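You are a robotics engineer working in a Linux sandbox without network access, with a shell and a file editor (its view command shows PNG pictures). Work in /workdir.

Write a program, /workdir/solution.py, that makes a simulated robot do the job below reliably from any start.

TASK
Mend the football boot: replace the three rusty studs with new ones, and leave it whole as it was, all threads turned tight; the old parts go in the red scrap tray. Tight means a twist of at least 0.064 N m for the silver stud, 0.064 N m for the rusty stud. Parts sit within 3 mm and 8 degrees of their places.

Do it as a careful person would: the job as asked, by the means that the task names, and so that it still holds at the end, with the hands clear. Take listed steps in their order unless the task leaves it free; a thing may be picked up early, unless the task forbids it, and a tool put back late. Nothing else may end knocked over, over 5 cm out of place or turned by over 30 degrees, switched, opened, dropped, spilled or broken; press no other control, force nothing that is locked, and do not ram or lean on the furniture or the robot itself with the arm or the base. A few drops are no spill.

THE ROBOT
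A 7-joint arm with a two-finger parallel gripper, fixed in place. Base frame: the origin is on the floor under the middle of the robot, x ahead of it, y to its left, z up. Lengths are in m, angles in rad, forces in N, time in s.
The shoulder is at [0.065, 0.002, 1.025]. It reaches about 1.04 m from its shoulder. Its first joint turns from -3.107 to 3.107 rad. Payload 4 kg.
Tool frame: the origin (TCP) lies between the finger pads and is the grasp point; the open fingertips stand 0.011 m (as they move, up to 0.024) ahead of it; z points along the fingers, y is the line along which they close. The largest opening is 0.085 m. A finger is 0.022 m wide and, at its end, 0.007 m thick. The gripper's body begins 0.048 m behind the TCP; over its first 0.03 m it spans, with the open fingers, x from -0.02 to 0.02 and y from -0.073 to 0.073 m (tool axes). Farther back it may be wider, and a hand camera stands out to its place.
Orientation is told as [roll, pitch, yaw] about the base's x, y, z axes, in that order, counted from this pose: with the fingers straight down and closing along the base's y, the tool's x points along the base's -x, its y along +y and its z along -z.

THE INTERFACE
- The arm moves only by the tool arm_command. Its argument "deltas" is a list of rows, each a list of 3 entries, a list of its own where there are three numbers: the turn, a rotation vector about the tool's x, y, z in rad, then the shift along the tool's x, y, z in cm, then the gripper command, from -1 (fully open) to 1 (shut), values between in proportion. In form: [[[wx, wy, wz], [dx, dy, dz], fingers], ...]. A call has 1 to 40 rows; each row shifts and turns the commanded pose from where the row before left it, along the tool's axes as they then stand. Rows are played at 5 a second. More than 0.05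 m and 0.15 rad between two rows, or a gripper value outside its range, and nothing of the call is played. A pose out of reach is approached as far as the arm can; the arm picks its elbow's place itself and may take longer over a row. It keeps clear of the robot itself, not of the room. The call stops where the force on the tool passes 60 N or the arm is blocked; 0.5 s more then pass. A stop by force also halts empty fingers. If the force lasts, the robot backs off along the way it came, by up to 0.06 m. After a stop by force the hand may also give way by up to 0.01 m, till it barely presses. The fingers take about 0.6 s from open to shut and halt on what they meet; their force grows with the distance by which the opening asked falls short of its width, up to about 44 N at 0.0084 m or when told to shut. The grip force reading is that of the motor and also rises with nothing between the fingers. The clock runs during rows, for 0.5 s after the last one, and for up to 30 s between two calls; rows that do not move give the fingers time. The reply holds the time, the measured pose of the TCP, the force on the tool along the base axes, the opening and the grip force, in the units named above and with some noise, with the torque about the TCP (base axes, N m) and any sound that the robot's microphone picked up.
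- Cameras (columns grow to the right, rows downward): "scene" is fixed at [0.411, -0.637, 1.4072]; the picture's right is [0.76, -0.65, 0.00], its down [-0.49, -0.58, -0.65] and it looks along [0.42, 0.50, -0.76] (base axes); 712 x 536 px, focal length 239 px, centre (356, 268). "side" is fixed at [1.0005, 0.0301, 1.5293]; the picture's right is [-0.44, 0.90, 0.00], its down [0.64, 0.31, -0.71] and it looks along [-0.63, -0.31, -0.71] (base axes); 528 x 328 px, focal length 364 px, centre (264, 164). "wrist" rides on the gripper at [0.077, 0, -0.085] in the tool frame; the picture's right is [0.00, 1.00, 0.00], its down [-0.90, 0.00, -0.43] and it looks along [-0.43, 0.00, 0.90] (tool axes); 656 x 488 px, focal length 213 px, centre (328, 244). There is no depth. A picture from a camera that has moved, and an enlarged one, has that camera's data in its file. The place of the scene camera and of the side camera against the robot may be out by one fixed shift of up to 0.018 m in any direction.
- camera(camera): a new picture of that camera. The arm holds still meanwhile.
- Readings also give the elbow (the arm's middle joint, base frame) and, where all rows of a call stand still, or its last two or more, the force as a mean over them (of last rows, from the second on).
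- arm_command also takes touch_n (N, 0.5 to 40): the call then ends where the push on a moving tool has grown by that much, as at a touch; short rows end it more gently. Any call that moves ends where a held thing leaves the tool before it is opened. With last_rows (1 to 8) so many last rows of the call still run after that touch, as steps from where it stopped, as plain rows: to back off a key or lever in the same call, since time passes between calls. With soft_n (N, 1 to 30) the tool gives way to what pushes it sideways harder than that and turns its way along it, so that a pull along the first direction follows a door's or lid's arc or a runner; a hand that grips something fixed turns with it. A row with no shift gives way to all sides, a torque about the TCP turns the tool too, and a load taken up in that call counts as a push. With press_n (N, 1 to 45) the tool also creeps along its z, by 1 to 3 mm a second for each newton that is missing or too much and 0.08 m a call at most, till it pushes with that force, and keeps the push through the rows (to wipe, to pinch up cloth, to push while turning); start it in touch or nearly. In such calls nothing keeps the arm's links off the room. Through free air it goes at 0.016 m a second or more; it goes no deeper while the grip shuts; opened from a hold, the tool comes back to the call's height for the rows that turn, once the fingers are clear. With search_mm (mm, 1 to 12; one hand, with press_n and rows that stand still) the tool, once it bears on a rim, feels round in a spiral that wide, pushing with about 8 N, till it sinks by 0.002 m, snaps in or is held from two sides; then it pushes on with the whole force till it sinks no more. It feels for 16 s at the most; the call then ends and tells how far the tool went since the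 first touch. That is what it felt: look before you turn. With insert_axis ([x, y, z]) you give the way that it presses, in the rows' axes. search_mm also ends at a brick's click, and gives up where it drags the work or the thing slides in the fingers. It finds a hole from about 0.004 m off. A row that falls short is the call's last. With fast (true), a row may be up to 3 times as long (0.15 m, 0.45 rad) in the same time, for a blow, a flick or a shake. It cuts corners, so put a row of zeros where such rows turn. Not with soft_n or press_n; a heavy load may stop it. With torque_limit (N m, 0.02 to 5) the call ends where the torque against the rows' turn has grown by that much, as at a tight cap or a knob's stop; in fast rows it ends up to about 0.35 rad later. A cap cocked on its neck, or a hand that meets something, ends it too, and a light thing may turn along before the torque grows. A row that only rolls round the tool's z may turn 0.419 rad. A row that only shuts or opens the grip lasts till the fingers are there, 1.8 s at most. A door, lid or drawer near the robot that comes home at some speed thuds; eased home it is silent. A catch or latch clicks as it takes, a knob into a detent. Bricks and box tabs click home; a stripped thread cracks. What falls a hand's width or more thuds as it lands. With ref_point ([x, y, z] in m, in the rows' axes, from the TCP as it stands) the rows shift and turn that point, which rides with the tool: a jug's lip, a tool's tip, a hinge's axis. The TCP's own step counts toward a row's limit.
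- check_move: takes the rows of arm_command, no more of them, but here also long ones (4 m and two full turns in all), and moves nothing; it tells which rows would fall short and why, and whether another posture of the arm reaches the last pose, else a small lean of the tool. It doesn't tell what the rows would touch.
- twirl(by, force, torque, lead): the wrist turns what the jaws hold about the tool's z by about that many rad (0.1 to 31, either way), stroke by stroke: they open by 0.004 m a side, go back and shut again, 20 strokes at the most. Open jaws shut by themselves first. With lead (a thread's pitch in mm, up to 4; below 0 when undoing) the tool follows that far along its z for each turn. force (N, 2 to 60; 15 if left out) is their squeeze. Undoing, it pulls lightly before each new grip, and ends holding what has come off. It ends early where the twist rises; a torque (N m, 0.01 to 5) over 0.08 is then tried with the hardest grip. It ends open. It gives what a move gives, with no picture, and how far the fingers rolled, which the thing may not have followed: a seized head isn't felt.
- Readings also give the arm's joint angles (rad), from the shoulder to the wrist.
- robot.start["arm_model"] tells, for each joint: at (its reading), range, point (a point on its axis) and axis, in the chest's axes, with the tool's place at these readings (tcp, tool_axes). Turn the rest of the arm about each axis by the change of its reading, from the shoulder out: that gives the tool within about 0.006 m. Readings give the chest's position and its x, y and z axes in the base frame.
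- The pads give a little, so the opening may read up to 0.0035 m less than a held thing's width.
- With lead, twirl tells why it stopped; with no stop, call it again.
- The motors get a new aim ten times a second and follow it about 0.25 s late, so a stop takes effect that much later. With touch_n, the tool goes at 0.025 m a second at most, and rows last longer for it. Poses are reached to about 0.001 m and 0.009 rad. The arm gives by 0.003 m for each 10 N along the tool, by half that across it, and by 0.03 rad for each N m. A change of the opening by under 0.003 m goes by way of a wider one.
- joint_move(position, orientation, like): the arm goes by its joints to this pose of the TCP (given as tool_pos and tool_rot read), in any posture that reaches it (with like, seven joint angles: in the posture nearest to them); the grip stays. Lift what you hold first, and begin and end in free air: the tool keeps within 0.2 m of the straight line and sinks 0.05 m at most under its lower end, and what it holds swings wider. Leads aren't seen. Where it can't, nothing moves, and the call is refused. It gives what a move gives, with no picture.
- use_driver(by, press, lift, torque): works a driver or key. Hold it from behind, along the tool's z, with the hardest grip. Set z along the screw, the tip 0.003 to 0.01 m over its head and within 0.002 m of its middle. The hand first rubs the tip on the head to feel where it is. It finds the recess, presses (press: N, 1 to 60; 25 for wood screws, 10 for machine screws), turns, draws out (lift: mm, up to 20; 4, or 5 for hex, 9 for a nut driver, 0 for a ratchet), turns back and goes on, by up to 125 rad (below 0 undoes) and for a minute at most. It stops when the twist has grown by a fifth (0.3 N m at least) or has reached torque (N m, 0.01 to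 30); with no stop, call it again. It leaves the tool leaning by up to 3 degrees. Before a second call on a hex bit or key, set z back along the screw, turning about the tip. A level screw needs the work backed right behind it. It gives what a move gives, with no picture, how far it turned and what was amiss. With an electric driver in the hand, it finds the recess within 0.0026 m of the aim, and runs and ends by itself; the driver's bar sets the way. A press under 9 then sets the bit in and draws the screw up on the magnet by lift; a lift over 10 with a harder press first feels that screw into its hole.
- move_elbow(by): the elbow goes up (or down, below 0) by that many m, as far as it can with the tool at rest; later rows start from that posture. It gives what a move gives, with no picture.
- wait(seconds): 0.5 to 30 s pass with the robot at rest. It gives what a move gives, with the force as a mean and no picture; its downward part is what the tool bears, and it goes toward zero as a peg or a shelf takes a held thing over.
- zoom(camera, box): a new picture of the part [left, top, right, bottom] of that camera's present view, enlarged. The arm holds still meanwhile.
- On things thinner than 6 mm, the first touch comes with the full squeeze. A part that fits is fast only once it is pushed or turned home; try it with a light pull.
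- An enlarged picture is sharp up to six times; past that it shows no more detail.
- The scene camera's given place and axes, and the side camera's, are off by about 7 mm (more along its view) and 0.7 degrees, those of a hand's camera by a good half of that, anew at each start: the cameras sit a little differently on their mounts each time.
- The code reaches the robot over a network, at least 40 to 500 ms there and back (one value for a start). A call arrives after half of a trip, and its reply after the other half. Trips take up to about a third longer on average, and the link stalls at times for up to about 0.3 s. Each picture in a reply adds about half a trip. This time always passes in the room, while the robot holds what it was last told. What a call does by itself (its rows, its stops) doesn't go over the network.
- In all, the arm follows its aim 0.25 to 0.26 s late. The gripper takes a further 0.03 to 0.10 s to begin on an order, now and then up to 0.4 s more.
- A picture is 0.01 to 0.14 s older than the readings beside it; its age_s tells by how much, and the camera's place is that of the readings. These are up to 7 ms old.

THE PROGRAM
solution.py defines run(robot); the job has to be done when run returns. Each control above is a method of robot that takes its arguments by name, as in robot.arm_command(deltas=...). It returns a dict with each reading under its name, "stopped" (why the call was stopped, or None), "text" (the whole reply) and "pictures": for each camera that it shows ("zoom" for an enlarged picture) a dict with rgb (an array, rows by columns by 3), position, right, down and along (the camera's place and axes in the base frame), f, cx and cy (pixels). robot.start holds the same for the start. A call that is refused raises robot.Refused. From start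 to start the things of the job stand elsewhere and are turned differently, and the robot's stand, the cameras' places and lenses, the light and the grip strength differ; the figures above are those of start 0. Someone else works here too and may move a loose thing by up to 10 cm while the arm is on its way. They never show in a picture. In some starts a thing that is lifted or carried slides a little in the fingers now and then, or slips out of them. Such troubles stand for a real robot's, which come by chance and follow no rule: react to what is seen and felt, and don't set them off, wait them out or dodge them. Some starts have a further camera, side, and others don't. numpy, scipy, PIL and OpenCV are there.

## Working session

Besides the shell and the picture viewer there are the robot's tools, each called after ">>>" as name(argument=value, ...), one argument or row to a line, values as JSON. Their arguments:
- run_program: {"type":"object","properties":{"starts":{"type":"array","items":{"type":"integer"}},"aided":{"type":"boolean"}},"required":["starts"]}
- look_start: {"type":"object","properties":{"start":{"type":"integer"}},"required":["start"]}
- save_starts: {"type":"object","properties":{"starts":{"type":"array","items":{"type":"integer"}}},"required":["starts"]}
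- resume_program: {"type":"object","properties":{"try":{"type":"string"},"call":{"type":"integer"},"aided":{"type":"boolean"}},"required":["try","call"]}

Start 0 reads:
clock: 0.0
tool_pos: [0.3761, 0.0201, 1.1487]
tool_rot: [0.0, 0.0, -0.002]
wrist_force: [-0.5, -0.5, 0.9]
torque: [-0.02, 0.02, 0.0]
grip_width: 0.0853
gripper_force: 0.1
joint angles: [1.937, -0.492, 1.216, 1.552, 0.468, 1.752, 2.468]
elbow: [0.1358, -0.1764, 1.3981]
chest position: [-0.0001, 0.0001, 1.0248]
chest axes: [[1.0, -0.0002, 0.0], [0.0002, 1.0, 0.0], [0.0, 0.0, 1.0]]
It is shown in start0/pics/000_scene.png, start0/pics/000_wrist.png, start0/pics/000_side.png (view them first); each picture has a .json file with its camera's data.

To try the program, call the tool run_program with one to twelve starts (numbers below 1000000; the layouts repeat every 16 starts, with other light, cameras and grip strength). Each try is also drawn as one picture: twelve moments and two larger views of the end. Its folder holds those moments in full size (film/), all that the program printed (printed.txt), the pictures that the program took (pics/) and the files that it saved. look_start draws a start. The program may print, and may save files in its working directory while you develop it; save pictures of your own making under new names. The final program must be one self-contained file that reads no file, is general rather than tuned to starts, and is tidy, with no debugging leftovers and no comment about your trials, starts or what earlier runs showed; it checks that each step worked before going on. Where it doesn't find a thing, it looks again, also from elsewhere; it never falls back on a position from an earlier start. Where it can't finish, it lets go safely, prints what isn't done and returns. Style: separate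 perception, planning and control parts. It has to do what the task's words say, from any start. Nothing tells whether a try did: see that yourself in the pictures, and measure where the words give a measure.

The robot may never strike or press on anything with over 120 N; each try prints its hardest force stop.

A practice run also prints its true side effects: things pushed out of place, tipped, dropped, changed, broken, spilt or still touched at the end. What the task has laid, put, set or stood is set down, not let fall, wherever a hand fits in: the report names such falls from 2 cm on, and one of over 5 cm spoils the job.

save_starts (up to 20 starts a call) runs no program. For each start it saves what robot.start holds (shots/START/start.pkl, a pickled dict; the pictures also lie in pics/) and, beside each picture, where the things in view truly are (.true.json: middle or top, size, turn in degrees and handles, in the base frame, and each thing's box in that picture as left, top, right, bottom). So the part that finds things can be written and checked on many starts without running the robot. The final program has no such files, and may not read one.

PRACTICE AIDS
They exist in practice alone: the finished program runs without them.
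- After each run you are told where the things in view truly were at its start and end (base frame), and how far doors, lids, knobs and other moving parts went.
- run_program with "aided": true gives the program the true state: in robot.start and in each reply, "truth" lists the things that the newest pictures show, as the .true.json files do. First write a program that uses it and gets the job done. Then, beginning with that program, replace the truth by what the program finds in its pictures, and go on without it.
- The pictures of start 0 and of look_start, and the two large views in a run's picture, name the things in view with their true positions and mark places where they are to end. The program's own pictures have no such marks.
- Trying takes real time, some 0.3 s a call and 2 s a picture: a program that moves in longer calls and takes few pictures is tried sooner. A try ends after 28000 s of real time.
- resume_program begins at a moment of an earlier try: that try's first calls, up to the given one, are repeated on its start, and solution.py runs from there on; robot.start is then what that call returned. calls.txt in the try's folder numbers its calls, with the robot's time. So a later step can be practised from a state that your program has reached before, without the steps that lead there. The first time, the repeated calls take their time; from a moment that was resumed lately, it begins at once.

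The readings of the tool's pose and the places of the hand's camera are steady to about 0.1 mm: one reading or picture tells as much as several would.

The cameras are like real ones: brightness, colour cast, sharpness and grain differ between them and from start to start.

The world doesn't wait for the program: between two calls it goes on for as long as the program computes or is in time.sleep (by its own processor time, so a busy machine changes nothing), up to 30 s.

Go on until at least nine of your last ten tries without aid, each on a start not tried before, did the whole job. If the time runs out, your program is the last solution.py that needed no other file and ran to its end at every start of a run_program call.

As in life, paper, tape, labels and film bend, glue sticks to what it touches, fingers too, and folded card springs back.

```bash
cd /workdir; ls -laR . | head -50; for f in start0/pics/*.json; do echo $f; cat $f; echo; done
```

```text
.:
total 16
drwxr-xr-x  4 agent agent 4096 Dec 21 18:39 .
drwxr-xr-x 22 root  root  4096 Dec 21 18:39 ..
drwxr-xr-x  2 agent agent 4096 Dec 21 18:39 pics
drwxr-xr-x  3 agent agent 4096 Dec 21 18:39 start0

./pics:
total 8
drwxr-xr-x 2 agent agent 4096 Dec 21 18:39 .
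drwxr-xr-x 4 agent agent 4096 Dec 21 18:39 ..

./start0:
total 12
drwxr-xr-x 3 agent agent 4096 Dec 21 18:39 .
drwxr-xr-x 4 agent agent 4096 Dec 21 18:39 ..
drwxr-xr-x 2 agent agent 4096 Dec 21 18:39 pics

./start0/pics:
total 1128
drwxr-xr-x 2 agent agent   4096 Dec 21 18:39 .
drwxr-xr-x 3 agent agent   4096 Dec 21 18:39 ..
-rw-r--r-- 1 agent agent    196 Jan  1  1970 000_scene.json
-rw-r--r-- 1 agent agent 470945 Jan  1  1970 000_scene.png
-rw-r--r-- 1 agent agent    196 Jan  1  1970 000_side.json
-rw-r--r-- 1 agent agent 264868 Jan  1  1970 000_side.png
-rw-r--r-- 1 agent agent    196 Jan  1  1970 000_wrist.json
-rw-r--r-- 1 agent agent 396661 Jan  1  1970 000_wrist.png
start0/pics/000_scene.json
{"position": [0.411, -0.637, 1.4072], "right": [0.7625, -0.647, 0.0], "down": [-0.4911, -0.5789, -0.6509], "along": [0.4211, 0.4964, -0.7591], "f": 238.6, "cx": 356.0, "cy": 268.0, "age_s": 0.112}
start0/pics/000_side.json
{"position": [1.0005, 0.0301, 1.5293], "right": [-0.4382, 0.8989, 0.0], "down": [0.6373, 0.3107, -0.7052], "along": [-0.6339, -0.309, -0.709], "f": 364.1, "cx": 264.0, "cy": 164.0, "age_s": 0.064}
start0/pics/000_wrist.json
{"position": [0.2991, 0.0202, 1.2338], "right": [0.0014, 1.0, -0.0004], "down": [0.9027, -0.0011, 0.4302], "along": [0.4302, -0.001, -0.9027], "f": 212.9, "cx": 328.0, "cy": 244.0, "age_s": 0.034}
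```

View /workdir/start0/pics/000_scene.png

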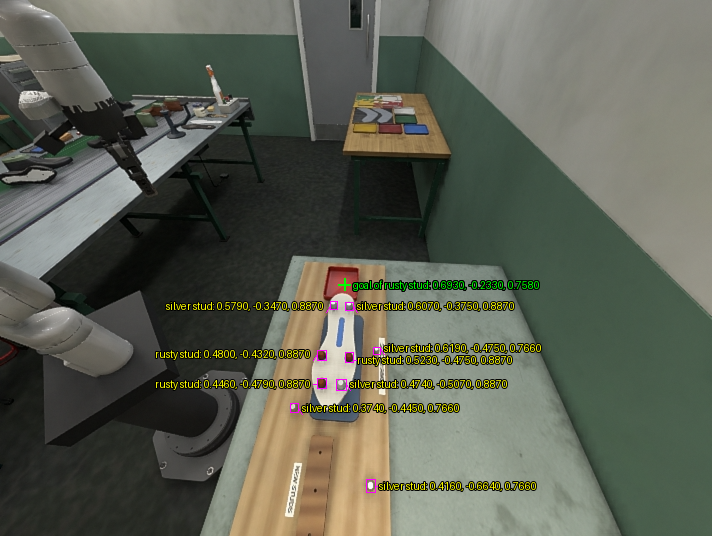

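View /workdir/start0/pics/000_wrist.png

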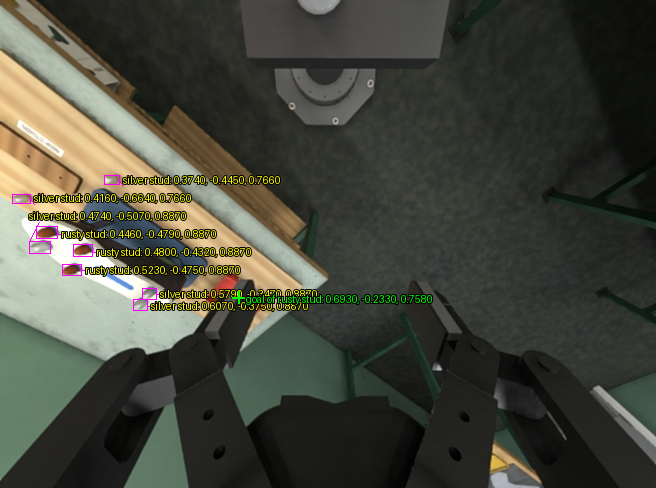

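View /workdir/start0/pics/000_side.png

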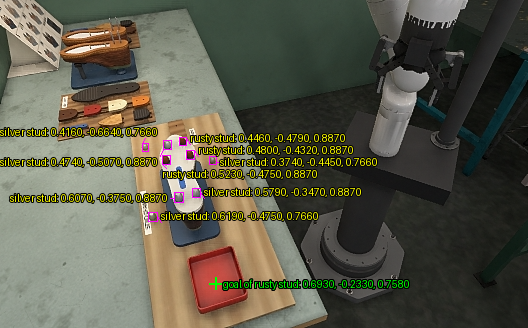

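>>> save_starts(
  starts=[0,1,2,3,4,5,6,7,8,9,10,11,12,13,14,15],
)

```text
shots/0: start.pkl, pics/000_scene.true.json, pics/000_wrist.true.json, pics/000_side.true.json
shots/1: start.pkl, pics/000_scene.true.json, pics/000_wrist.true.json, pics/000_side.true.json
shots/2: start.pkl, pics/000_scene.true.json, pics/000_wrist.true.json, pics/000_side.true.json
shots/3: start.pkl, pics/000_scene.true.json, pics/000_wrist.true.json, pics/000_side.true.json
shots/4: start.pkl, pics/000_scene.true.json, pics/000_wrist.true.json, pics/000_side.true.json
shots/5: start.pkl, pics/000_scene.true.json, pics/000_wrist.true.json, pics/000_side.true.json
shots/6: start.pkl, pics/000_scene.true.json, pics/000_wrist.true.json, pics/000_side.true.json
shots/7: start.pkl, pics/000_scene.true.json, pics/000_wrist.true.json, pics/000_side.true.json
shots/8: start.pkl, pics/000_scene.true.json, pics/000_wrist.true.json, pics/000_side.true.json
shots/9: start.pkl, pics/000_scene.true.json, pics/000_wrist.true.json, pics/000_side.true.json
shots/10: start.pkl, pics/000_scene.true.json, pics/000_wrist.true.json, pics/000_side.true.json
shots/11: start.pkl, pics/000_scene.true.json, pics/000_wrist.true.json, pics/000_side.true.json
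shots/12: start.pkl, pics/000_scene.true.json, pics/000_wrist.true.json, pics/000_side.true.json
shots/13: start.pkl, pics/000_scene.true.json, pics/000_wrist.true.json, pics/000_side.true.json
shots/14: start.pkl, pics/000_scene.true.json, pics/000_wrist.true.json, pics/000_side.true.json
shots/15: start.pkl, pics/000_scene.true.json, pics/000_wrist.true.json, pics/000_side.true.json
```

```bash
cd /workdir; ls -R shots | head -40; nproc; free -g; python3 -c "import cv2, scipy, numpy, sys; print(cv2.__version__, scipy.__version__, numpy.__version__, sys.version)"; pip list 2>/dev/null
```

```text
shots:
0
1
10
11
12
13
14
15
2
3
4
5
6
7
8
9

shots/0:
pics
start.pkl

shots/0/pics:
000_scene.json
000_scene.png
000_scene.true.json
000_side.json
000_side.png
000_side.true.json
000_wrist.json
000_wrist.png
000_wrist.true.json

shots/1:
pics
start.pkl

shots/1/pics:
000_scene.json
000_scene.png
2
               total        used        free      shared  buff/cache   available
Mem:               3           0           3           0           0           3
Swap:              0           0           0
4.12.0 1.16.1 2.3.5 3.13.15 (main, Aug  5 2026, 12:25:43) [GCC 15.3.0]
```

```bash
cd /workdir; python3 -c "
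import pickle, json
s=pickle.load(open('shots/0/start.pkl','rb'))
for k,v in s.items():
    if k=='pictures':
        for c,p in v.items(): print(c,{a:(b if a!='rgb' else b.shape) for a,b in p.items()})
    else: print(k,':',v)
"; cat shots/0/pics/000_scene.true.json
```

```text
stopped : None
text : clock: 0.0
tool_pos: [0.3761, 0.0201, 1.1487]
tool_rot: [0.0, 0.0, -0.002]
wrist_force: [-0.5, -0.5, 0.9]
torque: [-0.02, 0.02, 0.0]
grip_width: 0.0853
gripper_force: 0.1
joint angles: [1.937, -0.492, 1.216, 1.552, 0.468, 1.752, 2.468]
elbow: [0.1358, -0.1764, 1.3981]
chest position: [-0.0001, 0.0001, 1.0248]
chest axes: [[1.0, -0.0002, 0.0], [0.0002, 1.0, 0.0], [0.0, 0.0, 1.0]]
clock : 0.0
tool_pos : [0.3761, 0.0201, 1.1487]
tool_rot : [0.0, 0.0, -0.002]
wrist_force : [-0.5, -0.5, 0.9]
torque : [-0.02, 0.02, 0.0]
grip_width : 0.0853
gripper_force : 0.1
joint angles : [1.937, -0.492, 1.216, 1.552, 0.468, 1.752, 2.468]
elbow : [0.1358, -0.1764, 1.3981]
chest position : [-0.0001, 0.0001, 1.0248]
chest axes : [[1.0, -0.0002, 0.0], [0.0002, 1.0, 0.0], [0.0, 0.0, 1.0]]
scene {'position': array([ 0.411 , -0.637 ,  1.4072]), 'right': array([ 0.7625, -0.647 ,  0.    ]), 'down': array([-0.4911, -0.5789, -0.6509]), 'along': array([ 0.4211,  0.4964, -0.7591]), 'f': 238.6, 'cx': 356.0, 'cy': 268.0, 'age_s': 0.112, 'rgb': (536, 712, 3)}
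wrist {'position': array([0.2991, 0.0202, 1.2338]), 'right': array([ 1.4e-03,  1.0e+00, -4.0e-04]), 'down': array([ 0.9027, -0.0011,  0.4302]), 'along': array([ 0.4302, -0.001 , -0.9027]), 'f': 212.9, 'cx': 328.0, 'cy': 244.0, 'age_s': 0.034, 'rgb': (488, 656, 3)}
side {'position': array([1.0005, 0.0301, 1.5293]), 'right': array([-0.4382,  0.8989,  0.    ]), 'down': array([ 0.6373,  0.3107, -0.7052]), 'along': array([-0.6339, -0.309 , -0.709 ]), 'f': 364.1, 'cx': 264.0, 'cy': 164.0, 'age_s': 0.064, 'rgb': (328, 528, 3)}
arm_model : {'at': [1.93679, -0.49166, 1.21615, 1.55195, 0.46705, 1.75161, 2.46772], 'range': [[-3.05433, 3.05433], [-2.19911, 2.19911], [-3.05433, 3.05433], [0.03491, 2.53073], [-3.05433, 3.05433], [-2.04204, 2.04204], [-3.05433, 3.05433]], 'point': [[0.06, 0.0, -0.1284], [0.065, 0.0019, 0.0], [0.1065, -0.0885, 0.1855], [0.1381, -0.1772, 0.3737], [0.2945, -0.0453, 0.4142], [0.3758, 0.0198, 0.4333], [0.3759, 0.02, 0.2659]], 'axis': [[0.0, 0.0, 1.0], [-0.9338, -0.3579, 0.0], [-0.169, 0.4408, -0.8815], [-0.6201, 0.6477, 0.4427], [-0.7692, -0.613, -0.1806], [-0.6232, 0.782, -0.0001], [-0.0007, -0.0005, 1.0]], 'slides': [False, False, False, False, False, False, False], 'tcp': [0.3759, 0.0201, 0.1238], 'tool_axes': [[-1.0, 0.001, -0.0007], [0.001, 1.0, 0.0005], [0.0007, 0.0005, -1.0]]}
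{"time_s": 0.0, "things": [{"name": "silver stud", "centre": [0.374, -0.445, 0.766], "size": [0.019, 0.019, 0.024], "yaw": 108.0, "tilt": 0, "foot_top_z": [0.754, 0.778], "box": [290, 403, 298, 412]}, {"name": "silver stud", "centre": [0.619, -0.475, 0.766], "size": [0.019, 0.019, 0.024], "yaw": -112.0, "tilt": 0, "foot_top_z": [0.754, 0.778], "box": [373, 347, 380, 354]}, {"name": "silver stud", "centre": [0.416, -0.664, 0.766], "size": [0.019, 0.019, 0.024], "yaw": 81.0, "tilt": 0, "foot_top_z": [0.754, 0.778], "box": [366, 479, 375, 492]}, {"name": "silver stud", "centre": [0.474, -0.507, 0.887], "size": [0.019, 0.019, 0.024], "yaw": -135.0, "tilt": 0, "foot_top_z": [0.875, 0.899], "box": [336, 379, 346, 390]}, {"name": "silver stud", "centre": [0.579, -0.347, 0.887], "size": [0.019, 0.019, 0.024], "yaw": -135.0, "tilt": 0, "foot_top_z": [0.875, 0.899], "box": [330, 301, 337, 309]}, {"name": "silver stud", "centre": [0.607, -0.375, 0.887], "size": [0.019, 0.019, 0.024], "yaw": -135.0, "tilt": 0, "foot_top_z": [0.875, 0.899], "box": [345, 302, 353, 310]}, {"name": "rusty stud", "centre": [0.48, -0.432, 0.887], "size": [0.019, 0.019, 0.024], "yaw": -135.0, "tilt": 0, "foot_top_z": [0.875, 0.899], "box": [317, 350, 326, 360]}, {"name": "rusty stud", "centre": [0.523, -0.475, 0.887], "size": [0.019, 0.019, 0.024], "yaw": -135.0, "tilt": 0, "foot_top_z": [0.875, 0.899], "box": [345, 352, 353, 362]}, {"name": "rusty stud", "centre": [0.446, -0.479, 0.887], "size": [0.019, 0.019, 0.024], "yaw": -135.0, "tilt": 0, "foot_top_z": [0.875, 0.899], "box": [317, 378, 326, 388]}, {"name": "scrap tray", "top": [0.693, -0.233, 0.758], "size": [0.124, 0.104], "yaw": -135.0}]}
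```

```bash
cd /workdir; cat > mont.py <<'E'
import sys, cv2, numpy as np
def mont(files,out,cols=2,scale=1.0):
    ims=[cv2.imread(f) for f in files]
    ims=[cv2.resize(i,None,fx=scale,fy=scale,interpolation=cv2.INTER_AREA if scale<1 else cv2.INTER_CUBIC) for i in ims]
    h=max(i.shape[0] for i in ims); w=max(i.shape[1] for i in ims)
    rows=(len(ims)+cols-1)//cols
    M=np.zeros((rows*h,cols*w,3),np.uint8)
    for k,i in enumerate(ims):
        M[k//cols*h:k//cols*h+i.shape[0],k%cols*w:k%cols*w+i.shape[1]]=i
        cv2.putText(M,files[k][-34:],(k%cols*w+3,k//cols*h+14),0,0.45,(0,255,255),1)
    cv2.imwrite(out,M)
if __name__=='__main__':
    mont(sys.argv[4:],sys.argv[1],int(sys.argv[2]),float(sys.argv[3]))
E
mkdir -p v; python3 mont.py v/a.png 3 0.9 shots/{0,1,2,3,4,5}/pics/000_scene.png;python3 mont.py v/b.png 3 0.9 shots/{6,7,8,9,10,11}/pics/000_scene.png; python3 mont.py v/c.png 2 0.9 shots/{12,13,14,15}/pics/000_scene.png
```

```text
(no output)
```

View /workdir/v/a.png

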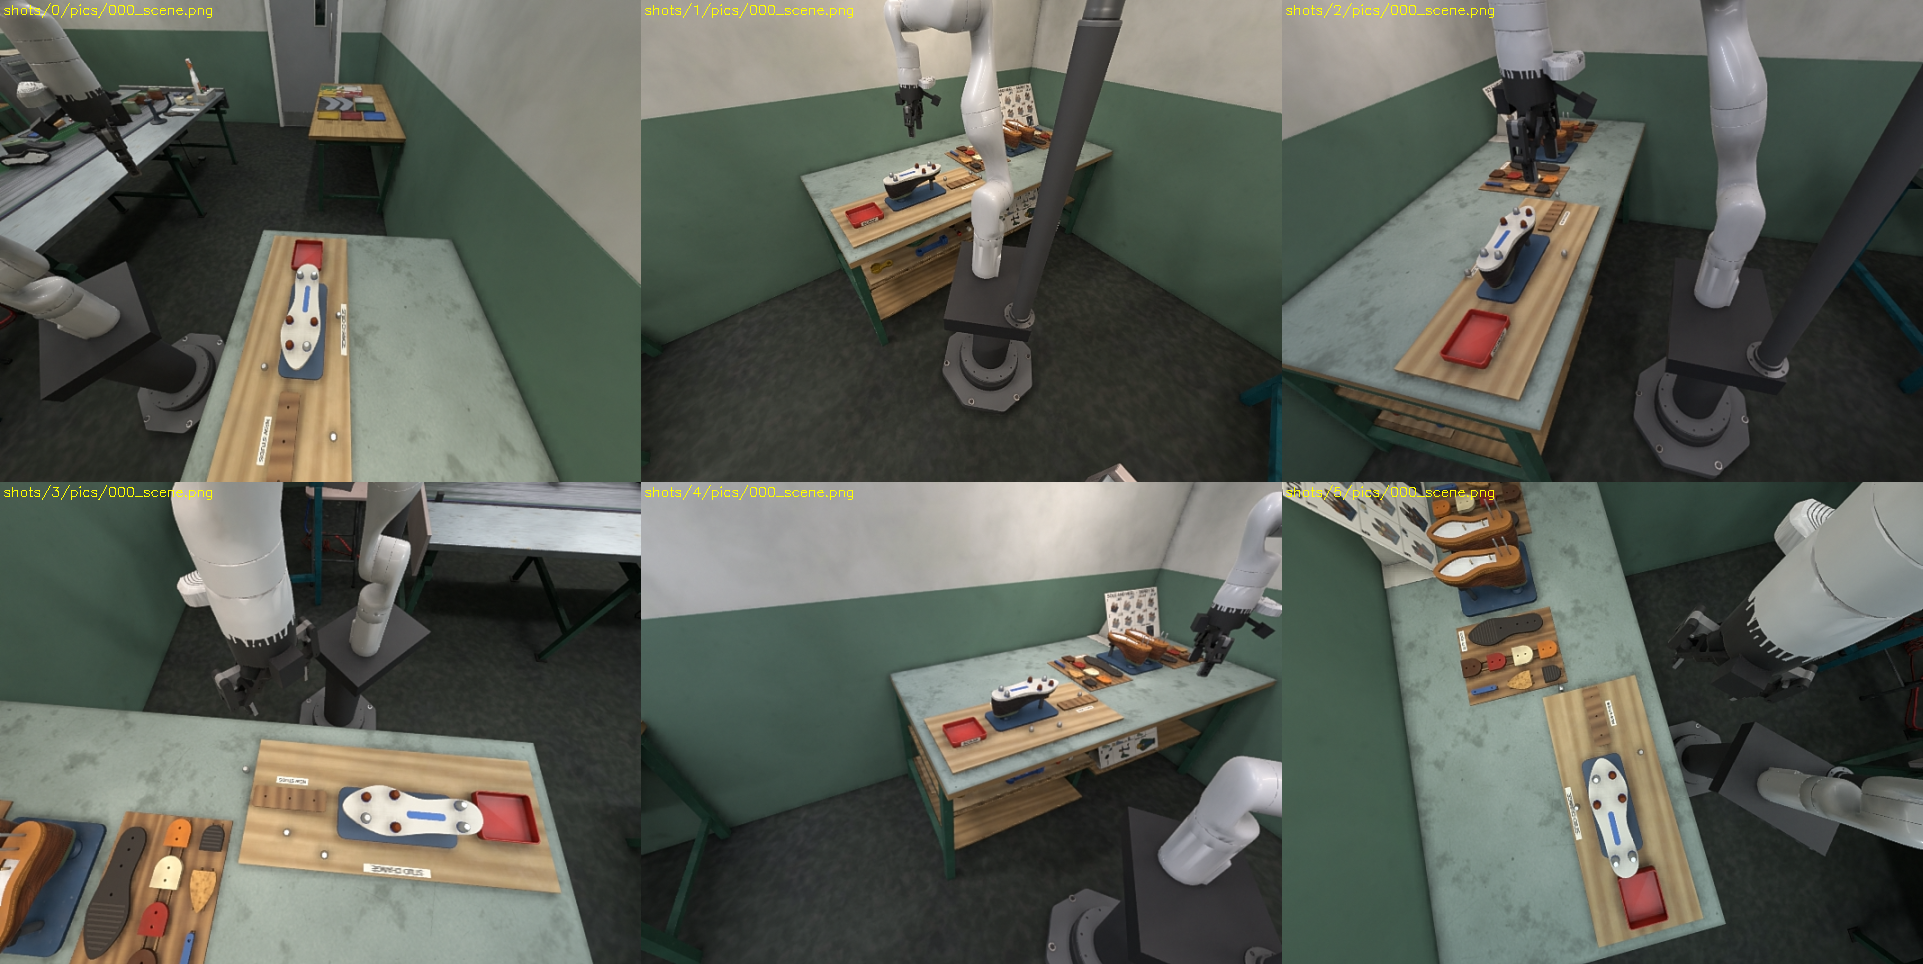

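View /workdir/v/b.png

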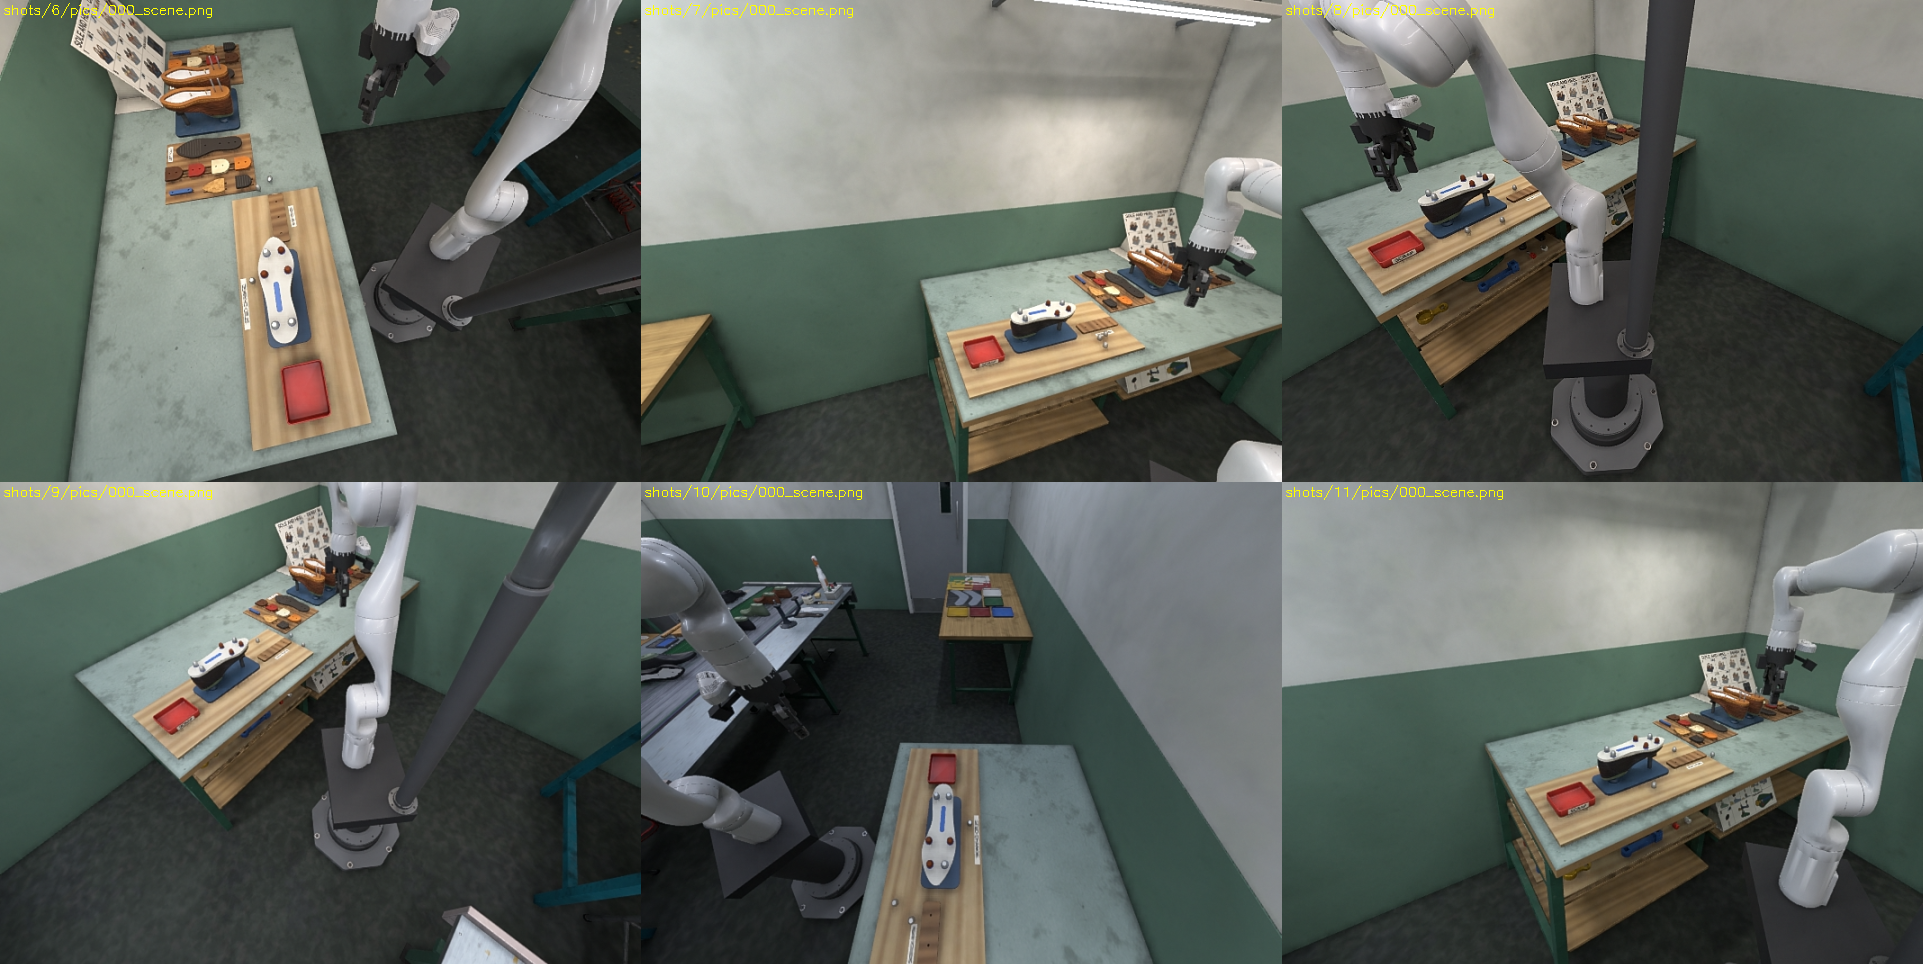

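```bash
cd /workdir; cat > tr.py <<'E'
import json,glob,pickle,numpy as np,sys
def truth(s):
    T={}
    for f in glob.glob(f'shots/{s}/pics/*.true.json'):
        for t in json.load(open(f))['things']:
            p=t.get('centre',t.get('top'))
            T[(t['name'],tuple(p))]=t
    return list(T.values())
if __name__=='__main__':
  for s in sys.argv[1:]:
    st=pickle.load(open(f'shots/{s}/start.pkl','rb'))
    T=truth(s)
    print('start',s,'tool',st['tool_pos'],st['tool_rot'],'chest',st['chest position'],list(st['pictures']), 'f',[ (round(p['f']),p['rgb'].shape[:2]) for p in st['pictures'].values()])
    tray=[t for t in T if t['name']=='scrap tray']
    if tray:
        tray=tray[0]; a=np.radians(tray['yaw']); R=np.array([[np.cos(a),np.sin(a)],[-np.sin(a),np.cos(a)]])
        print('   tray',tray['top'],tray['size'],tray['yaw'])
        print('   ',' '.join(f"{t['name'][0]}{np.round(1000*R@(np.array(t['centre'][:2])-tray['top'][:2])).astype(int).tolist()}z{round(1000*(t['centre'][2]-tray['top'][2]))}t{t['tilt']}" for t in T if 'stud' in t['name']), {tuple(t['size']) for t in T if 'stud' in t['name']})
E
python3 tr.py 0 1 2 3 4 5 6 7 8 9 10 11 12 13 14 15
```

```text
start 0 tool [0.3761, 0.0201, 1.1487] [0.0, 0.0, -0.002] chest [-0.0001, 0.0001, 1.0248] ['scene', 'wrist', 'side'] f [(239, (536, 712)), (213, (488, 656)), (364, (328, 528))]
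   tray [0.693, -0.233, 0.758] [0.124, 0.104] -135.0
    s[375, -76]z8t0 s[223, 119]z8t0 s[501, 109]z8t0 s[349, 39]z129t0 s[161, 0]z129t0 s[161, 40]z129t0 r[291, -10]z129t0 r[291, 51]z129t0 r[349, -1]z129t0 {(0.019, 0.019, 0.024)}
start 1 tool [0.3597, -0.3045, 1.0931] [0.0, 0.0, 0.0] chest [0.0, -0.0, 1.0249] ['scene', 'wrist', 'side'] f [(290, (536, 712)), (213, (488, 656)), (425, (328, 528))]
   tray [0.587, -0.198, 0.758] [0.124, 0.104] -135.0
    s[625, -6]z-6t0 s[594, 41]z8t0 s[449, 67]z8t0 s[349, 39]z129t0 s[161, 0]z129t0 s[161, 40]z129t0 r[291, -10]z129t0 r[291, 51]z129t0 r[348, -1]z129t0 {(0.019, 0.019, 0.024)}
start 2 tool [0.4317, 0.1581, 1.17] [0.0, 0.0, 0.0] chest [-0.0001, 0.0001, 1.0247] ['scene', 'wrist', 'side'] f [(346, (536, 712)), (213, (488, 656)), (439, (328, 528))]
   tray [0.605, 0.275, 0.758] [0.124, 0.104] -90.0
    s[186, 139]z8t0 s[664, 35]z-6t0 s[324, -107]z8t0 s[348, 39]z129t0 s[161, 0]z129t0 s[161, 40]z129t0 r[291, -10]z129t0 r[291, 51]z129t0 r[348, -1]z129t0 {(0.019, 0.019, 0.024)}
start 3 tool [0.2081, -0.4098, 1.0798] [0.0, 0.0, 0.0] chest [0.0, -0.0, 1.0248] ['scene', 'wrist', 'side'] f [(283, (536, 712)), (213, (488, 656)), (358, (328, 528))]
   tray [0.658, -0.127, 0.758] [0.124, 0.104] -135.0
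    s[640, -64]z-6t0 s[511, 77]z8t0 s[421, 116]z8t0 s[349, 39]z129t0 s[161, 0]z129t0 s[161, 40]z129t0 r[291, -10]z129t0 r[291, 51]z129t0 r[349, -1]z129t0 {(0.019, 0.019, 0.024)}
start 4 tool [0.0958, -0.3638, 1.0799] [0.0, 0.0, 0.0] chest [-0.0002, 0.0001, 1.0247] ['scene', 'wrist', 'side'] f [(310, (536, 712)), (213, (488, 656)), (398, (328, 528))]
   tray [0.693, -0.233, 0.758] [0.124, 0.104] -135.0
    s[229, -81]z8t0 s[339, -99]z8t0 s[554, 34]z8t0 s[349, 39]z129t0 s[161, 0]z129t0 s[161, 40]z129t0 r[291, -10]z129t0 r[291, 51]z129t0 r[349, -1]z129t0 {(0.019, 0.019, 0.024)}
start 5 tool [0.0615, -0.418, 1.1109] [0.0, 0.0, 0.0] chest [0.0001, 0.0001, 1.0247] ['scene', 'wrist', 'side'] f [(239, (536, 712)), (213, (488, 656)), (356, (328, 528))]
   tray [0.516, -0.198, 0.758] [0.124, 0.104] -135.0
    s[271, 120]z8t0 s[629, 86]z-9t90 s[378, -100]z8t0 s[348, 40]z129t0 s[161, 0]z129t0 s[161, 40]z129t0 r[291, -10]z129t0 r[291, 51]z129t0 r[348, -1]z129t0 {(0.019, 0.019, 0.024)}
start 6 tool [0.3733, 0.0501, 1.1693] [0.0, -0.002, 0.0] chest [-0.0, 0.0001, 1.0248] ['scene', 'wrist', 'side'] f [(298, (536, 712)), (213, (488, 656)), (347, (328, 528))]
   tray [0.198, 0.587, 0.758] [0.124, 0.104] -45.0
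    s[650, 56]z-6t0 s[683, 11]z-9t90 s[315, 106]z8t0 s[349, 39]z129t0 s[161, 0]z129t0 s[161, 40]z129t0 r[291, -10]z129t0 r[291, 51]z129t0 r[348, -1]z129t0 {(0.019, 0.019, 0.024)}
start 7 tool [0.1678, -0.3367, 1.1475] [0.0, 0.0, 0.0] chest [0.0, -0.0, 1.0248] ['scene', 'wrist', 'side'] f [(307, (536, 712)), (213, (488, 656)), (451, (328, 528))]
   tray [0.693, -0.233, 0.758] [0.124, 0.104] -135.0
    s[459, -107]z8t0 s[466, -69]z8t0 s[505, -58]z8t0 s[349, 39]z129t0 s[161, 0]z129t0 s[161, 40]z129t0 r[291, -10]z129t0 r[291, 51]z129t0 r[349, -1]z129t0 {(0.019, 0.019, 0.024)}
start 8 tool [0.4567, -0.054, 1.0849] [0.0, 0.0, 0.0] chest [0.0002, 0.0001, 1.0248] ['scene', 'wrist', 'side'] f [(354, (536, 712)), (213, (488, 656)), (358, (328, 528))]
   tray [0.658, -0.198, 0.758] [0.124, 0.104] -135.0
    s[319, -108]z8t0 s[202, -75]z8t0 s[493, 56]z8t0 s[349, 39]z129t0 s[161, 0]z129t0 s[161, 40]z129t0 r[291, -10]z129t0 r[291, 51]z129t0 r[348, -1]z129t0 {(0.019, 0.019, 0.024)}
start 9 tool [0.064, -0.4183, 1.0886] [0.0, 0.0, 0.0] chest [-0.0001, -0.0001, 1.025] ['scene', 'wrist', 'side'] f [(310, (536, 712)), (213, (488, 656)), (404, (328, 528))]
   tray [0.693, -0.233, 0.758] [0.124, 0.104] -135.0
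    s[505, 103]z8t0 s[648, 22]z-6t0 s[628, -75]z-6t0 s[349, 39]z129t0 s[161, 0]z129t0 s[161, 40]z129t0 r[291, -10]z129t0 r[291, 51]z129t0 r[349, -1]z129t0 {(0.019, 0.019, 0.024)}
start 10 tool [0.3602, -0.1079, 1.1731] [0.0, 0.0, 0.0] chest [-0.0, -0.0001, 1.0248] ['scene', 'wrist', 'side'] f [(244, (536, 712)), (213, (488, 656)), (451, (328, 528))]
   tray [0.658, -0.269, 0.758] [0.124, 0.104] -135.0
    s[467, -52]z8t0 s[210, 111]z8t0 s[430, -106]z8t0 s[348, 38]z129t0 s[161, -1]z129t0 s[161, 40]z129t0 r[291, -11]z129t0 r[291, 50]z129t0 r[348, -1]z129t0 {(0.019, 0.019, 0.024)}
start 11 tool [0.1264, -0.3543, 1.1031] [0.0, 0.0, 0.0] chest [-0.0001, 0.0, 1.0248] ['scene', 'wrist', 'side'] f [(354, (536, 712)), (213, (488, 656)), (404, (328, 528))]
   tray [0.693, -0.163, 0.758] [0.124, 0.104] -135.0
    s[516, 74]z8t0 s[280, -81]z8t0 s[643, -21]z-6t0 s[348, 38]z129t0 s[161, -1]z129t0 s[161, 40]z129t0 r[291, -11]z129t0 r[291, 50]z129t0 r[348, -1]z129t0 {(0.019, 0.019, 0.024)}
start 12 tool [0.4023, -0.2222, 1.1433] [0.0, 0.0, 0.0] chest [0.0, 0.0, 1.0248] ['scene', 'wrist', 'side'] f [(249, (536, 712)), (213, (488, 656)), (356, (328, 528))]
   tray [0.45, -0.475, 0.758] [0.124, 0.104] -136.0
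    s[-96, -255]z8t0 s[193, -238]z8t0 s[278, -61]z8t0 s[57, -109]z129t0 s[-130, -151]z129t0 s[-130, -111]z129t0 r[1, -159]z129t0 r[0, -98]z129t0 r[58, -149]z129t0 {(0.019, 0.019, 0.024)}
start 13 tool [0.4578, -0.0436, 1.111] [0.0, 0.0, 0.0] chest [-0.0, -0.0001, 1.0249] ['scene', 'wrist', 'side'] f [(275, (536, 712)), (213, (488, 656)), (378, (328, 528))]
   tray [0.693, -0.304, 0.758] [0.124, 0.104] -135.0
    s[339, -100]z8t0 s[482, -108]z8t0 s[563, -45]z8t0 s[349, 39]z129t0 s[161, 0]z129t0 s[161, 40]z129t0 r[291, -10]z129t0 r[291, 51]z129t0 r[348, -1]z129t0 {(0.019, 0.019, 0.024)}
start 14 tool [0.0342, -0.3747, 1.1172] [0.0, 0.0, 0.0] chest [-0.0002, -0.0002, 1.0247] ['scene', 'wrist', 'side'] f [(304, (536, 712)), (213, (488, 656)), (380, (328, 528))]
   tray [0.728, -0.198, 0.758] [0.124, 0.104] -135.0
    s[561, -44]z8t0 s[532, 104]z8t0 s[605, 62]z8t0 s[348, 40]z129t0 s[161, 0]z129t0 s[161, 40]z129t0 r[291, -10]z129t0 r[291, 52]z129t0 r[347, -1]z129t0 {(0.019, 0.019, 0.024)}
start 15 tool [0.2948, -0.3528, 1.0908] [0.0, 0.0, 0.0] chest [0.0001, 0.0, 1.0249] ['scene', 'wrist', 'side'] f [(363, (536, 712)), (213, (488, 656)), (387, (328, 528))]
   tray [0.693, -0.092, 0.758] [0.124, 0.104] -135.0
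    s[394, -91]z8t0 s[491, 104]z8t0 s[588, -74]z8t0 s[348, 38]z129t0 s[161, 0]z129t0 s[161, 40]z129t0 r[291, -11]z129t0 r[291, 51]z129t0 r[348, -1]z129t0 {(0.019, 0.019, 0.024)}
```

View /workdir/v/c.png

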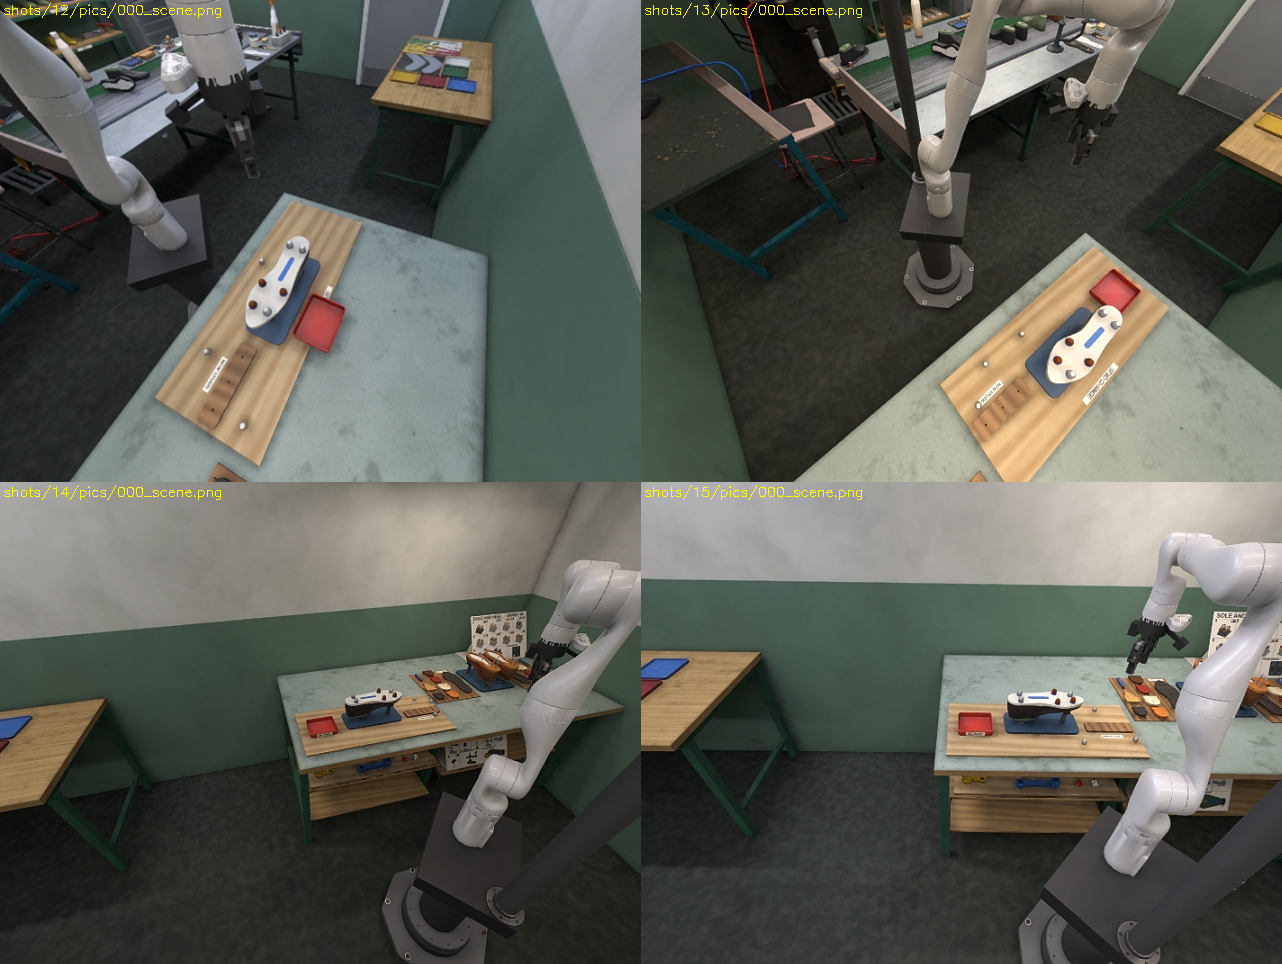

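>>> save_starts(
  starts=[16,17,18,19,20,21,22,23,24,25,26,27,28,29,30,31],
)

```text
shots/16: start.pkl, pics/000_scene.true.json, pics/000_wrist.true.json, pics/000_side.true.json
shots/17: start.pkl, pics/000_scene.true.json, pics/000_wrist.true.json, pics/000_side.true.json
shots/18: start.pkl, pics/000_scene.true.json, pics/000_wrist.true.json, pics/000_side.true.json
shots/19: start.pkl, pics/000_scene.true.json, pics/000_wrist.true.json, pics/000_side.true.json
shots/20: start.pkl, pics/000_scene.true.json, pics/000_wrist.true.json, pics/000_side.true.json
shots/21: start.pkl, pics/000_scene.true.json, pics/000_wrist.true.json, pics/000_side.true.json
shots/22: start.pkl, pics/000_scene.true.json, pics/000_wrist.true.json, pics/000_side.true.json
shots/23: start.pkl, pics/000_scene.true.json, pics/000_wrist.true.json, pics/000_side.true.json
shots/24: start.pkl, pics/000_scene.true.json, pics/000_wrist.true.json, pics/000_side.true.json
shots/25: start.pkl, pics/000_scene.true.json, pics/000_wrist.true.json, pics/000_side.true.json
shots/26: start.pkl, pics/000_scene.true.json, pics/000_wrist.true.json, pics/000_side.true.json
shots/27: start.pkl, pics/000_scene.true.json, pics/000_wrist.true.json, pics/000_side.true.json
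shots/28: start.pkl, pics/000_scene.true.json, pics/000_wrist.true.json, pics/000_side.true.json
shots/29: start.pkl, pics/000_scene.true.json, pics/000_wrist.true.json, pics/000_side.true.json
shots/30: start.pkl, pics/000_scene.true.json, pics/000_wrist.true.json, pics/000_side.true.json
shots/31: start.pkl, pics/000_scene.true.json, pics/000_wrist.true.json, pics/000_side.true.json
```

```bash
cd /workdir; python3 tr.py 16 17 18 19 20 21 22 23 24 25 26 27 28 29 30 31 | cut -c1-200; cat shots/5/pics/000_scene.true.json | python3 -c "
import json,sys
for t in json.load(sys.stdin)['things'][:3]: print(t)"
```

```text
start 16 tool [0.1215, -0.4404, 1.0848] [0.0, 0.0, 0.0] chest [-0.0, -0.0, 1.0248] ['scene', 'wrist', 'side'] f [(272, (536, 712)), (213, (488, 656)), (356, (328, 528))]
   tray [0.693, -0.233, 0.758] [0.124, 0.104] -135.0
    s[375, -76]z8t0 s[223, 118]z8t0 s[501, 109]z8t0 s[349, 39]z129t0 s[161, 0]z129t0 s[161, 40]z129t0 r[291, -10]z129t0 r[291, 51]z129t0 r[349, -1]z129t0 {(0.019, 0.019, 0.024)}
start 17 tool [0.2324, -0.2959, 1.1455] [0.0, 0.0, 0.0] chest [0.0, 0.0, 1.0246] ['scene', 'wrist', 'side'] f [(347, (536, 712)), (213, (488, 656)), (402, (328, 528))]
   tray [0.587, -0.198, 0.758] [0.124, 0.104] -135.0
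    s[625, -6]z-6t0 s[594, 41]z8t0 s[449, 67]z8t0 s[349, 39]z129t0 s[161, 0]z129t0 s[161, 40]z129t0 r[291, -10]z129t0 r[291, 51]z129t0 r[348, -1]z129t0 {(0.019, 0.019, 0.024)}
start 18 tool [0.3246, -0.2783, 1.0893] [0.0, 0.0, 0.0] chest [0.0001, 0.0, 1.0246] ['scene', 'wrist', 'side'] f [(312, (536, 712)), (213, (488, 656)), (388, (328, 528))]
   tray [0.605, 0.275, 0.758] [0.124, 0.104] -90.0
    s[186, 139]z8t0 s[664, 35]z-6t0 s[324, -107]z8t0 s[348, 39]z129t0 s[161, 0]z129t0 s[161, 40]z129t0 r[291, -10]z129t0 r[291, 51]z129t0 r[348, -1]z129t0 {(0.019, 0.019, 0.024)}
start 19 tool [0.1198, -0.3567, 1.1588] [0.0, 0.0, 0.0] chest [0.0001, -0.0, 1.0247] ['scene', 'wrist', 'side'] f [(252, (536, 712)), (213, (488, 656)), (401, (328, 528))]
   tray [0.658, -0.127, 0.758] [0.124, 0.104] -135.0
    s[640, -64]z-6t0 s[511, 77]z8t0 s[421, 116]z8t0 s[349, 39]z129t0 s[161, 0]z129t0 s[161, 40]z129t0 r[291, -10]z129t0 r[291, 51]z129t0 r[349, -1]z129t0 {(0.019, 0.019, 0.024)}
start 20 tool [0.1459, -0.3466, 1.1437] [0.0, 0.0, 0.0] chest [-0.0, 0.0002, 1.0249] ['scene', 'wrist', 'side'] f [(322, (536, 712)), (213, (488, 656)), (362, (328, 528))]
   tray [0.693, -0.233, 0.758] [0.124, 0.104] -135.0
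    s[229, -81]z8t0 s[339, -99]z8t0 s[554, 34]z8t0 s[349, 39]z129t0 s[161, 0]z129t0 s[161, 40]z129t0 r[291, -10]z129t0 r[291, 51]z129t0 r[349, -1]z129t0 {(0.019, 0.019, 0.024)}
start 21 tool [0.1731, -0.3343, 1.1218] [0.0, 0.0, 0.0] chest [-0.0, 0.0001, 1.0248] ['scene', 'wrist', 'side'] f [(337, (536, 712)), (213, (488, 656)), (451, (328, 528))]
   tray [0.516, -0.198, 0.758] [0.124, 0.104] -135.0
    s[271, 120]z8t0 s[629, 86]z-9t90 s[378, -100]z8t0 s[348, 40]z129t0 s[161, 0]z129t0 s[161, 40]z129t0 r[291, -10]z129t0 r[291, 51]z129t0 r[348, -1]z129t0 {(0.019, 0.019, 0.024)}
start 22 tool [0.5076, 0.1938, 1.0935] [0.002, -0.002, 0.0] chest [0.0, 0.0001, 1.0247] ['scene', 'wrist', 'side'] f [(297, (536, 712)), (213, (488, 656)), (319, (328, 528))]
   tray [0.198, 0.587, 0.758] [0.124, 0.104] -45.0
    s[650, 56]z-6t0 s[683, 11]z-9t90 s[315, 106]z8t0 s[349, 39]z129t0 s[161, 0]z129t0 s[161, 40]z129t0 r[291, -10]z129t0 r[291, 51]z129t0 r[348, -1]z129t0 {(0.019, 0.019, 0.024)}
start 23 tool [0.375, -0.0329, 1.172] [0.0, 0.0, 0.0] chest [-0.0001, -0.0001, 1.0248] ['scene', 'wrist', 'side'] f [(318, (536, 712)), (213, (488, 656)), (378, (328, 528))]
   tray [0.693, -0.233, 0.758] [0.124, 0.104] -135.0
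    s[459, -107]z8t0 s[466, -69]z8t0 s[505, -58]z8t0 s[349, 39]z129t0 s[161, 0]z129t0 s[161, 40]z129t0 r[291, -10]z129t0 r[291, 51]z129t0 r[349, -1]z129t0 {(0.019, 0.019, 0.024)}
start 24 tool [0.1176, -0.3574, 1.101] [0.0, 0.0, 0.0] chest [-0.0001, -0.0001, 1.0249] ['scene', 'wrist', 'side'] f [(332, (536, 712)), (213, (488, 656)), (451, (328, 528))]
   tray [0.658, -0.198, 0.758] [0.124, 0.104] -135.0
    s[319, -108]z8t0 s[202, -75]z8t0 s[493, 56]z8t0 s[349, 39]z129t0 s[161, 0]z129t0 s[161, 40]z129t0 r[291, -10]z129t0 r[291, 51]z129t0 r[348, -1]z129t0 {(0.019, 0.019, 0.024)}
start 25 tool [0.4599, 0.015, 1.0814] [0.0, -0.002, -0.002] chest [0.0, -0.0, 1.0248] ['scene', 'wrist', 'side'] f [(332, (536, 712)), (213, (488, 656)), (376, (328, 528))]
   tray [0.693, -0.233, 0.758] [0.124, 0.104] -135.0
    s[505, 103]z8t0 s[648, 22]z-6t0 s[628, -75]z-6t0 s[349, 39]z129t0 s[161, 0]z129t0 s[161, 40]z129t0 r[291, -10]z129t0 r[291, 51]z129t0 r[349, -1]z129t0 {(0.019, 0.019, 0.024)}
start 26 tool [0.0237, -0.3756, 1.119] [0.0, 0.0, 0.0] chest [0.0, -0.0001, 1.0248] ['scene', 'wrist', 'side'] f [(295, (536, 712)), (213, (488, 656)), (451, (328, 528))]
   tray [0.658, -0.269, 0.758] [0.124, 0.104] -135.0
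    s[467, -52]z8t0 s[210, 111]z8t0 s[430, -106]z8t0 s[348, 38]z129t0 s[161, -1]z129t0 s[161, 40]z129t0 r[291, -11]z129t0 r[291, 50]z129t0 r[348, -1]z129t0 {(0.019, 0.019, 0.024)}
start 27 tool [0.0445, -0.3733, 1.1146] [0.0, 0.0, -0.002] chest [-0.0001, 0.0, 1.0247] ['scene', 'wrist', 'side'] f [(274, (536, 712)), (213, (488, 656)), (377, (328, 528))]
   tray [0.693, -0.163, 0.758] [0.124, 0.104] -135.0
    s[516, 74]z8t0 s[280, -81]z8t0 s[643, -21]z-6t0 s[348, 38]z129t0 s[161, -1]z129t0 s[161, 40]z129t0 r[291, -11]z129t0 r[291, 50]z129t0 r[348, -1]z129t0 {(0.019, 0.019, 0.024)}
start 28 tool [0.153, -0.4336, 1.0816] [0.0, 0.0, 0.0] chest [-0.0001, 0.0001, 1.0249] ['scene', 'wrist', 'side'] f [(304, (536, 712)), (213, (488, 656)), (416, (328, 528))]
   tray [0.45, -0.475, 0.758] [0.124, 0.104] -136.0
    s[-96, -255]z8t0 s[193, -238]z8t0 s[278, -61]z8t0 s[57, -109]z129t0 s[-130, -151]z129t0 s[-130, -111]z129t0 r[1, -159]z129t0 r[0, -98]z129t0 r[58, -149]z129t0 {(0.019, 0.019, 0.024)}
start 29 tool [0.352, -0.3237, 1.0759] [0.0, 0.0, 0.0] chest [-0.0, 0.0001, 1.0249] ['scene', 'wrist', 'side'] f [(256, (536, 712)), (213, (488, 656)), (357, (328, 528))]
   tray [0.693, -0.304, 0.758] [0.124, 0.104] -135.0
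    s[339, -100]z8t0 s[482, -108]z8t0 s[563, -45]z8t0 s[349, 39]z129t0 s[161, 0]z129t0 s[161, 40]z129t0 r[291, -10]z129t0 r[291, 51]z129t0 r[348, -1]z129t0 {(0.019, 0.019, 0.024)}
start 30 tool [0.439, -0.2075, 1.0947] [0.0, 0.0, 0.0] chest [-0.0, 0.0, 1.025] ['scene', 'wrist', 'side'] f [(285, (536, 712)), (213, (488, 656)), (384, (328, 528))]
   tray [0.728, -0.198, 0.758] [0.124, 0.104] -135.0
    s[561, -44]z8t0 s[532, 104]z8t0 s[605, 62]z8t0 s[348, 40]z129t0 s[161, 0]z129t0 s[161, 40]z129t0 r[291, -10]z129t0 r[291, 52]z129t0 r[347, -1]z129t0 {(0.019, 0.019, 0.024)}
start 31 tool [0.3689, -0.0763, 1.1631] [0.0, -0.002, 0.002] chest [-0.0001, 0.0001, 1.0247] ['scene', 'wrist', 'side'] f [(253, (536, 712)), (213, (488, 656)), (373, (328, 528))]
   tray [0.693, -0.092, 0.758] [0.124, 0.104] -135.0
    s[394, -91]z8t0 s[491, 104]z8t0 s[588, -74]z8t0 s[348, 38]z129t0 s[161, 0]z129t0 s[161, 40]z129t0 r[291, -11]z129t0 r[291, 51]z129t0 r[348, -1]z129t0 {(0.019, 0.019, 0.024)}
{'name': 'silver stud', 'centre': [0.409, -0.474, 0.766], 'size': [0.019, 0.019, 0.024], 'yaw': 8.0, 'tilt': 0, 'foot_top_z': [0.754, 0.778], 'box': [324, 357, 332, 366]}
{'name': 'silver stud', 'centre': [0.132, -0.704, 0.749], 'size': [0.019, 0.019, 0.024], 'yaw': 136.0, 'tilt': 90, 'foot_top_z': [0.738, 0.761], 'box': [307, 225, 314, 234]}
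{'name': 'silver stud', 'centre': [0.178, -0.395, 0.766], 'size': [0.019, 0.019, 0.024], 'yaw': -79.0, 'tilt': 0, 'foot_top_z': [0.754, 0.778], 'box': [394, 297, 402, 304]}
```

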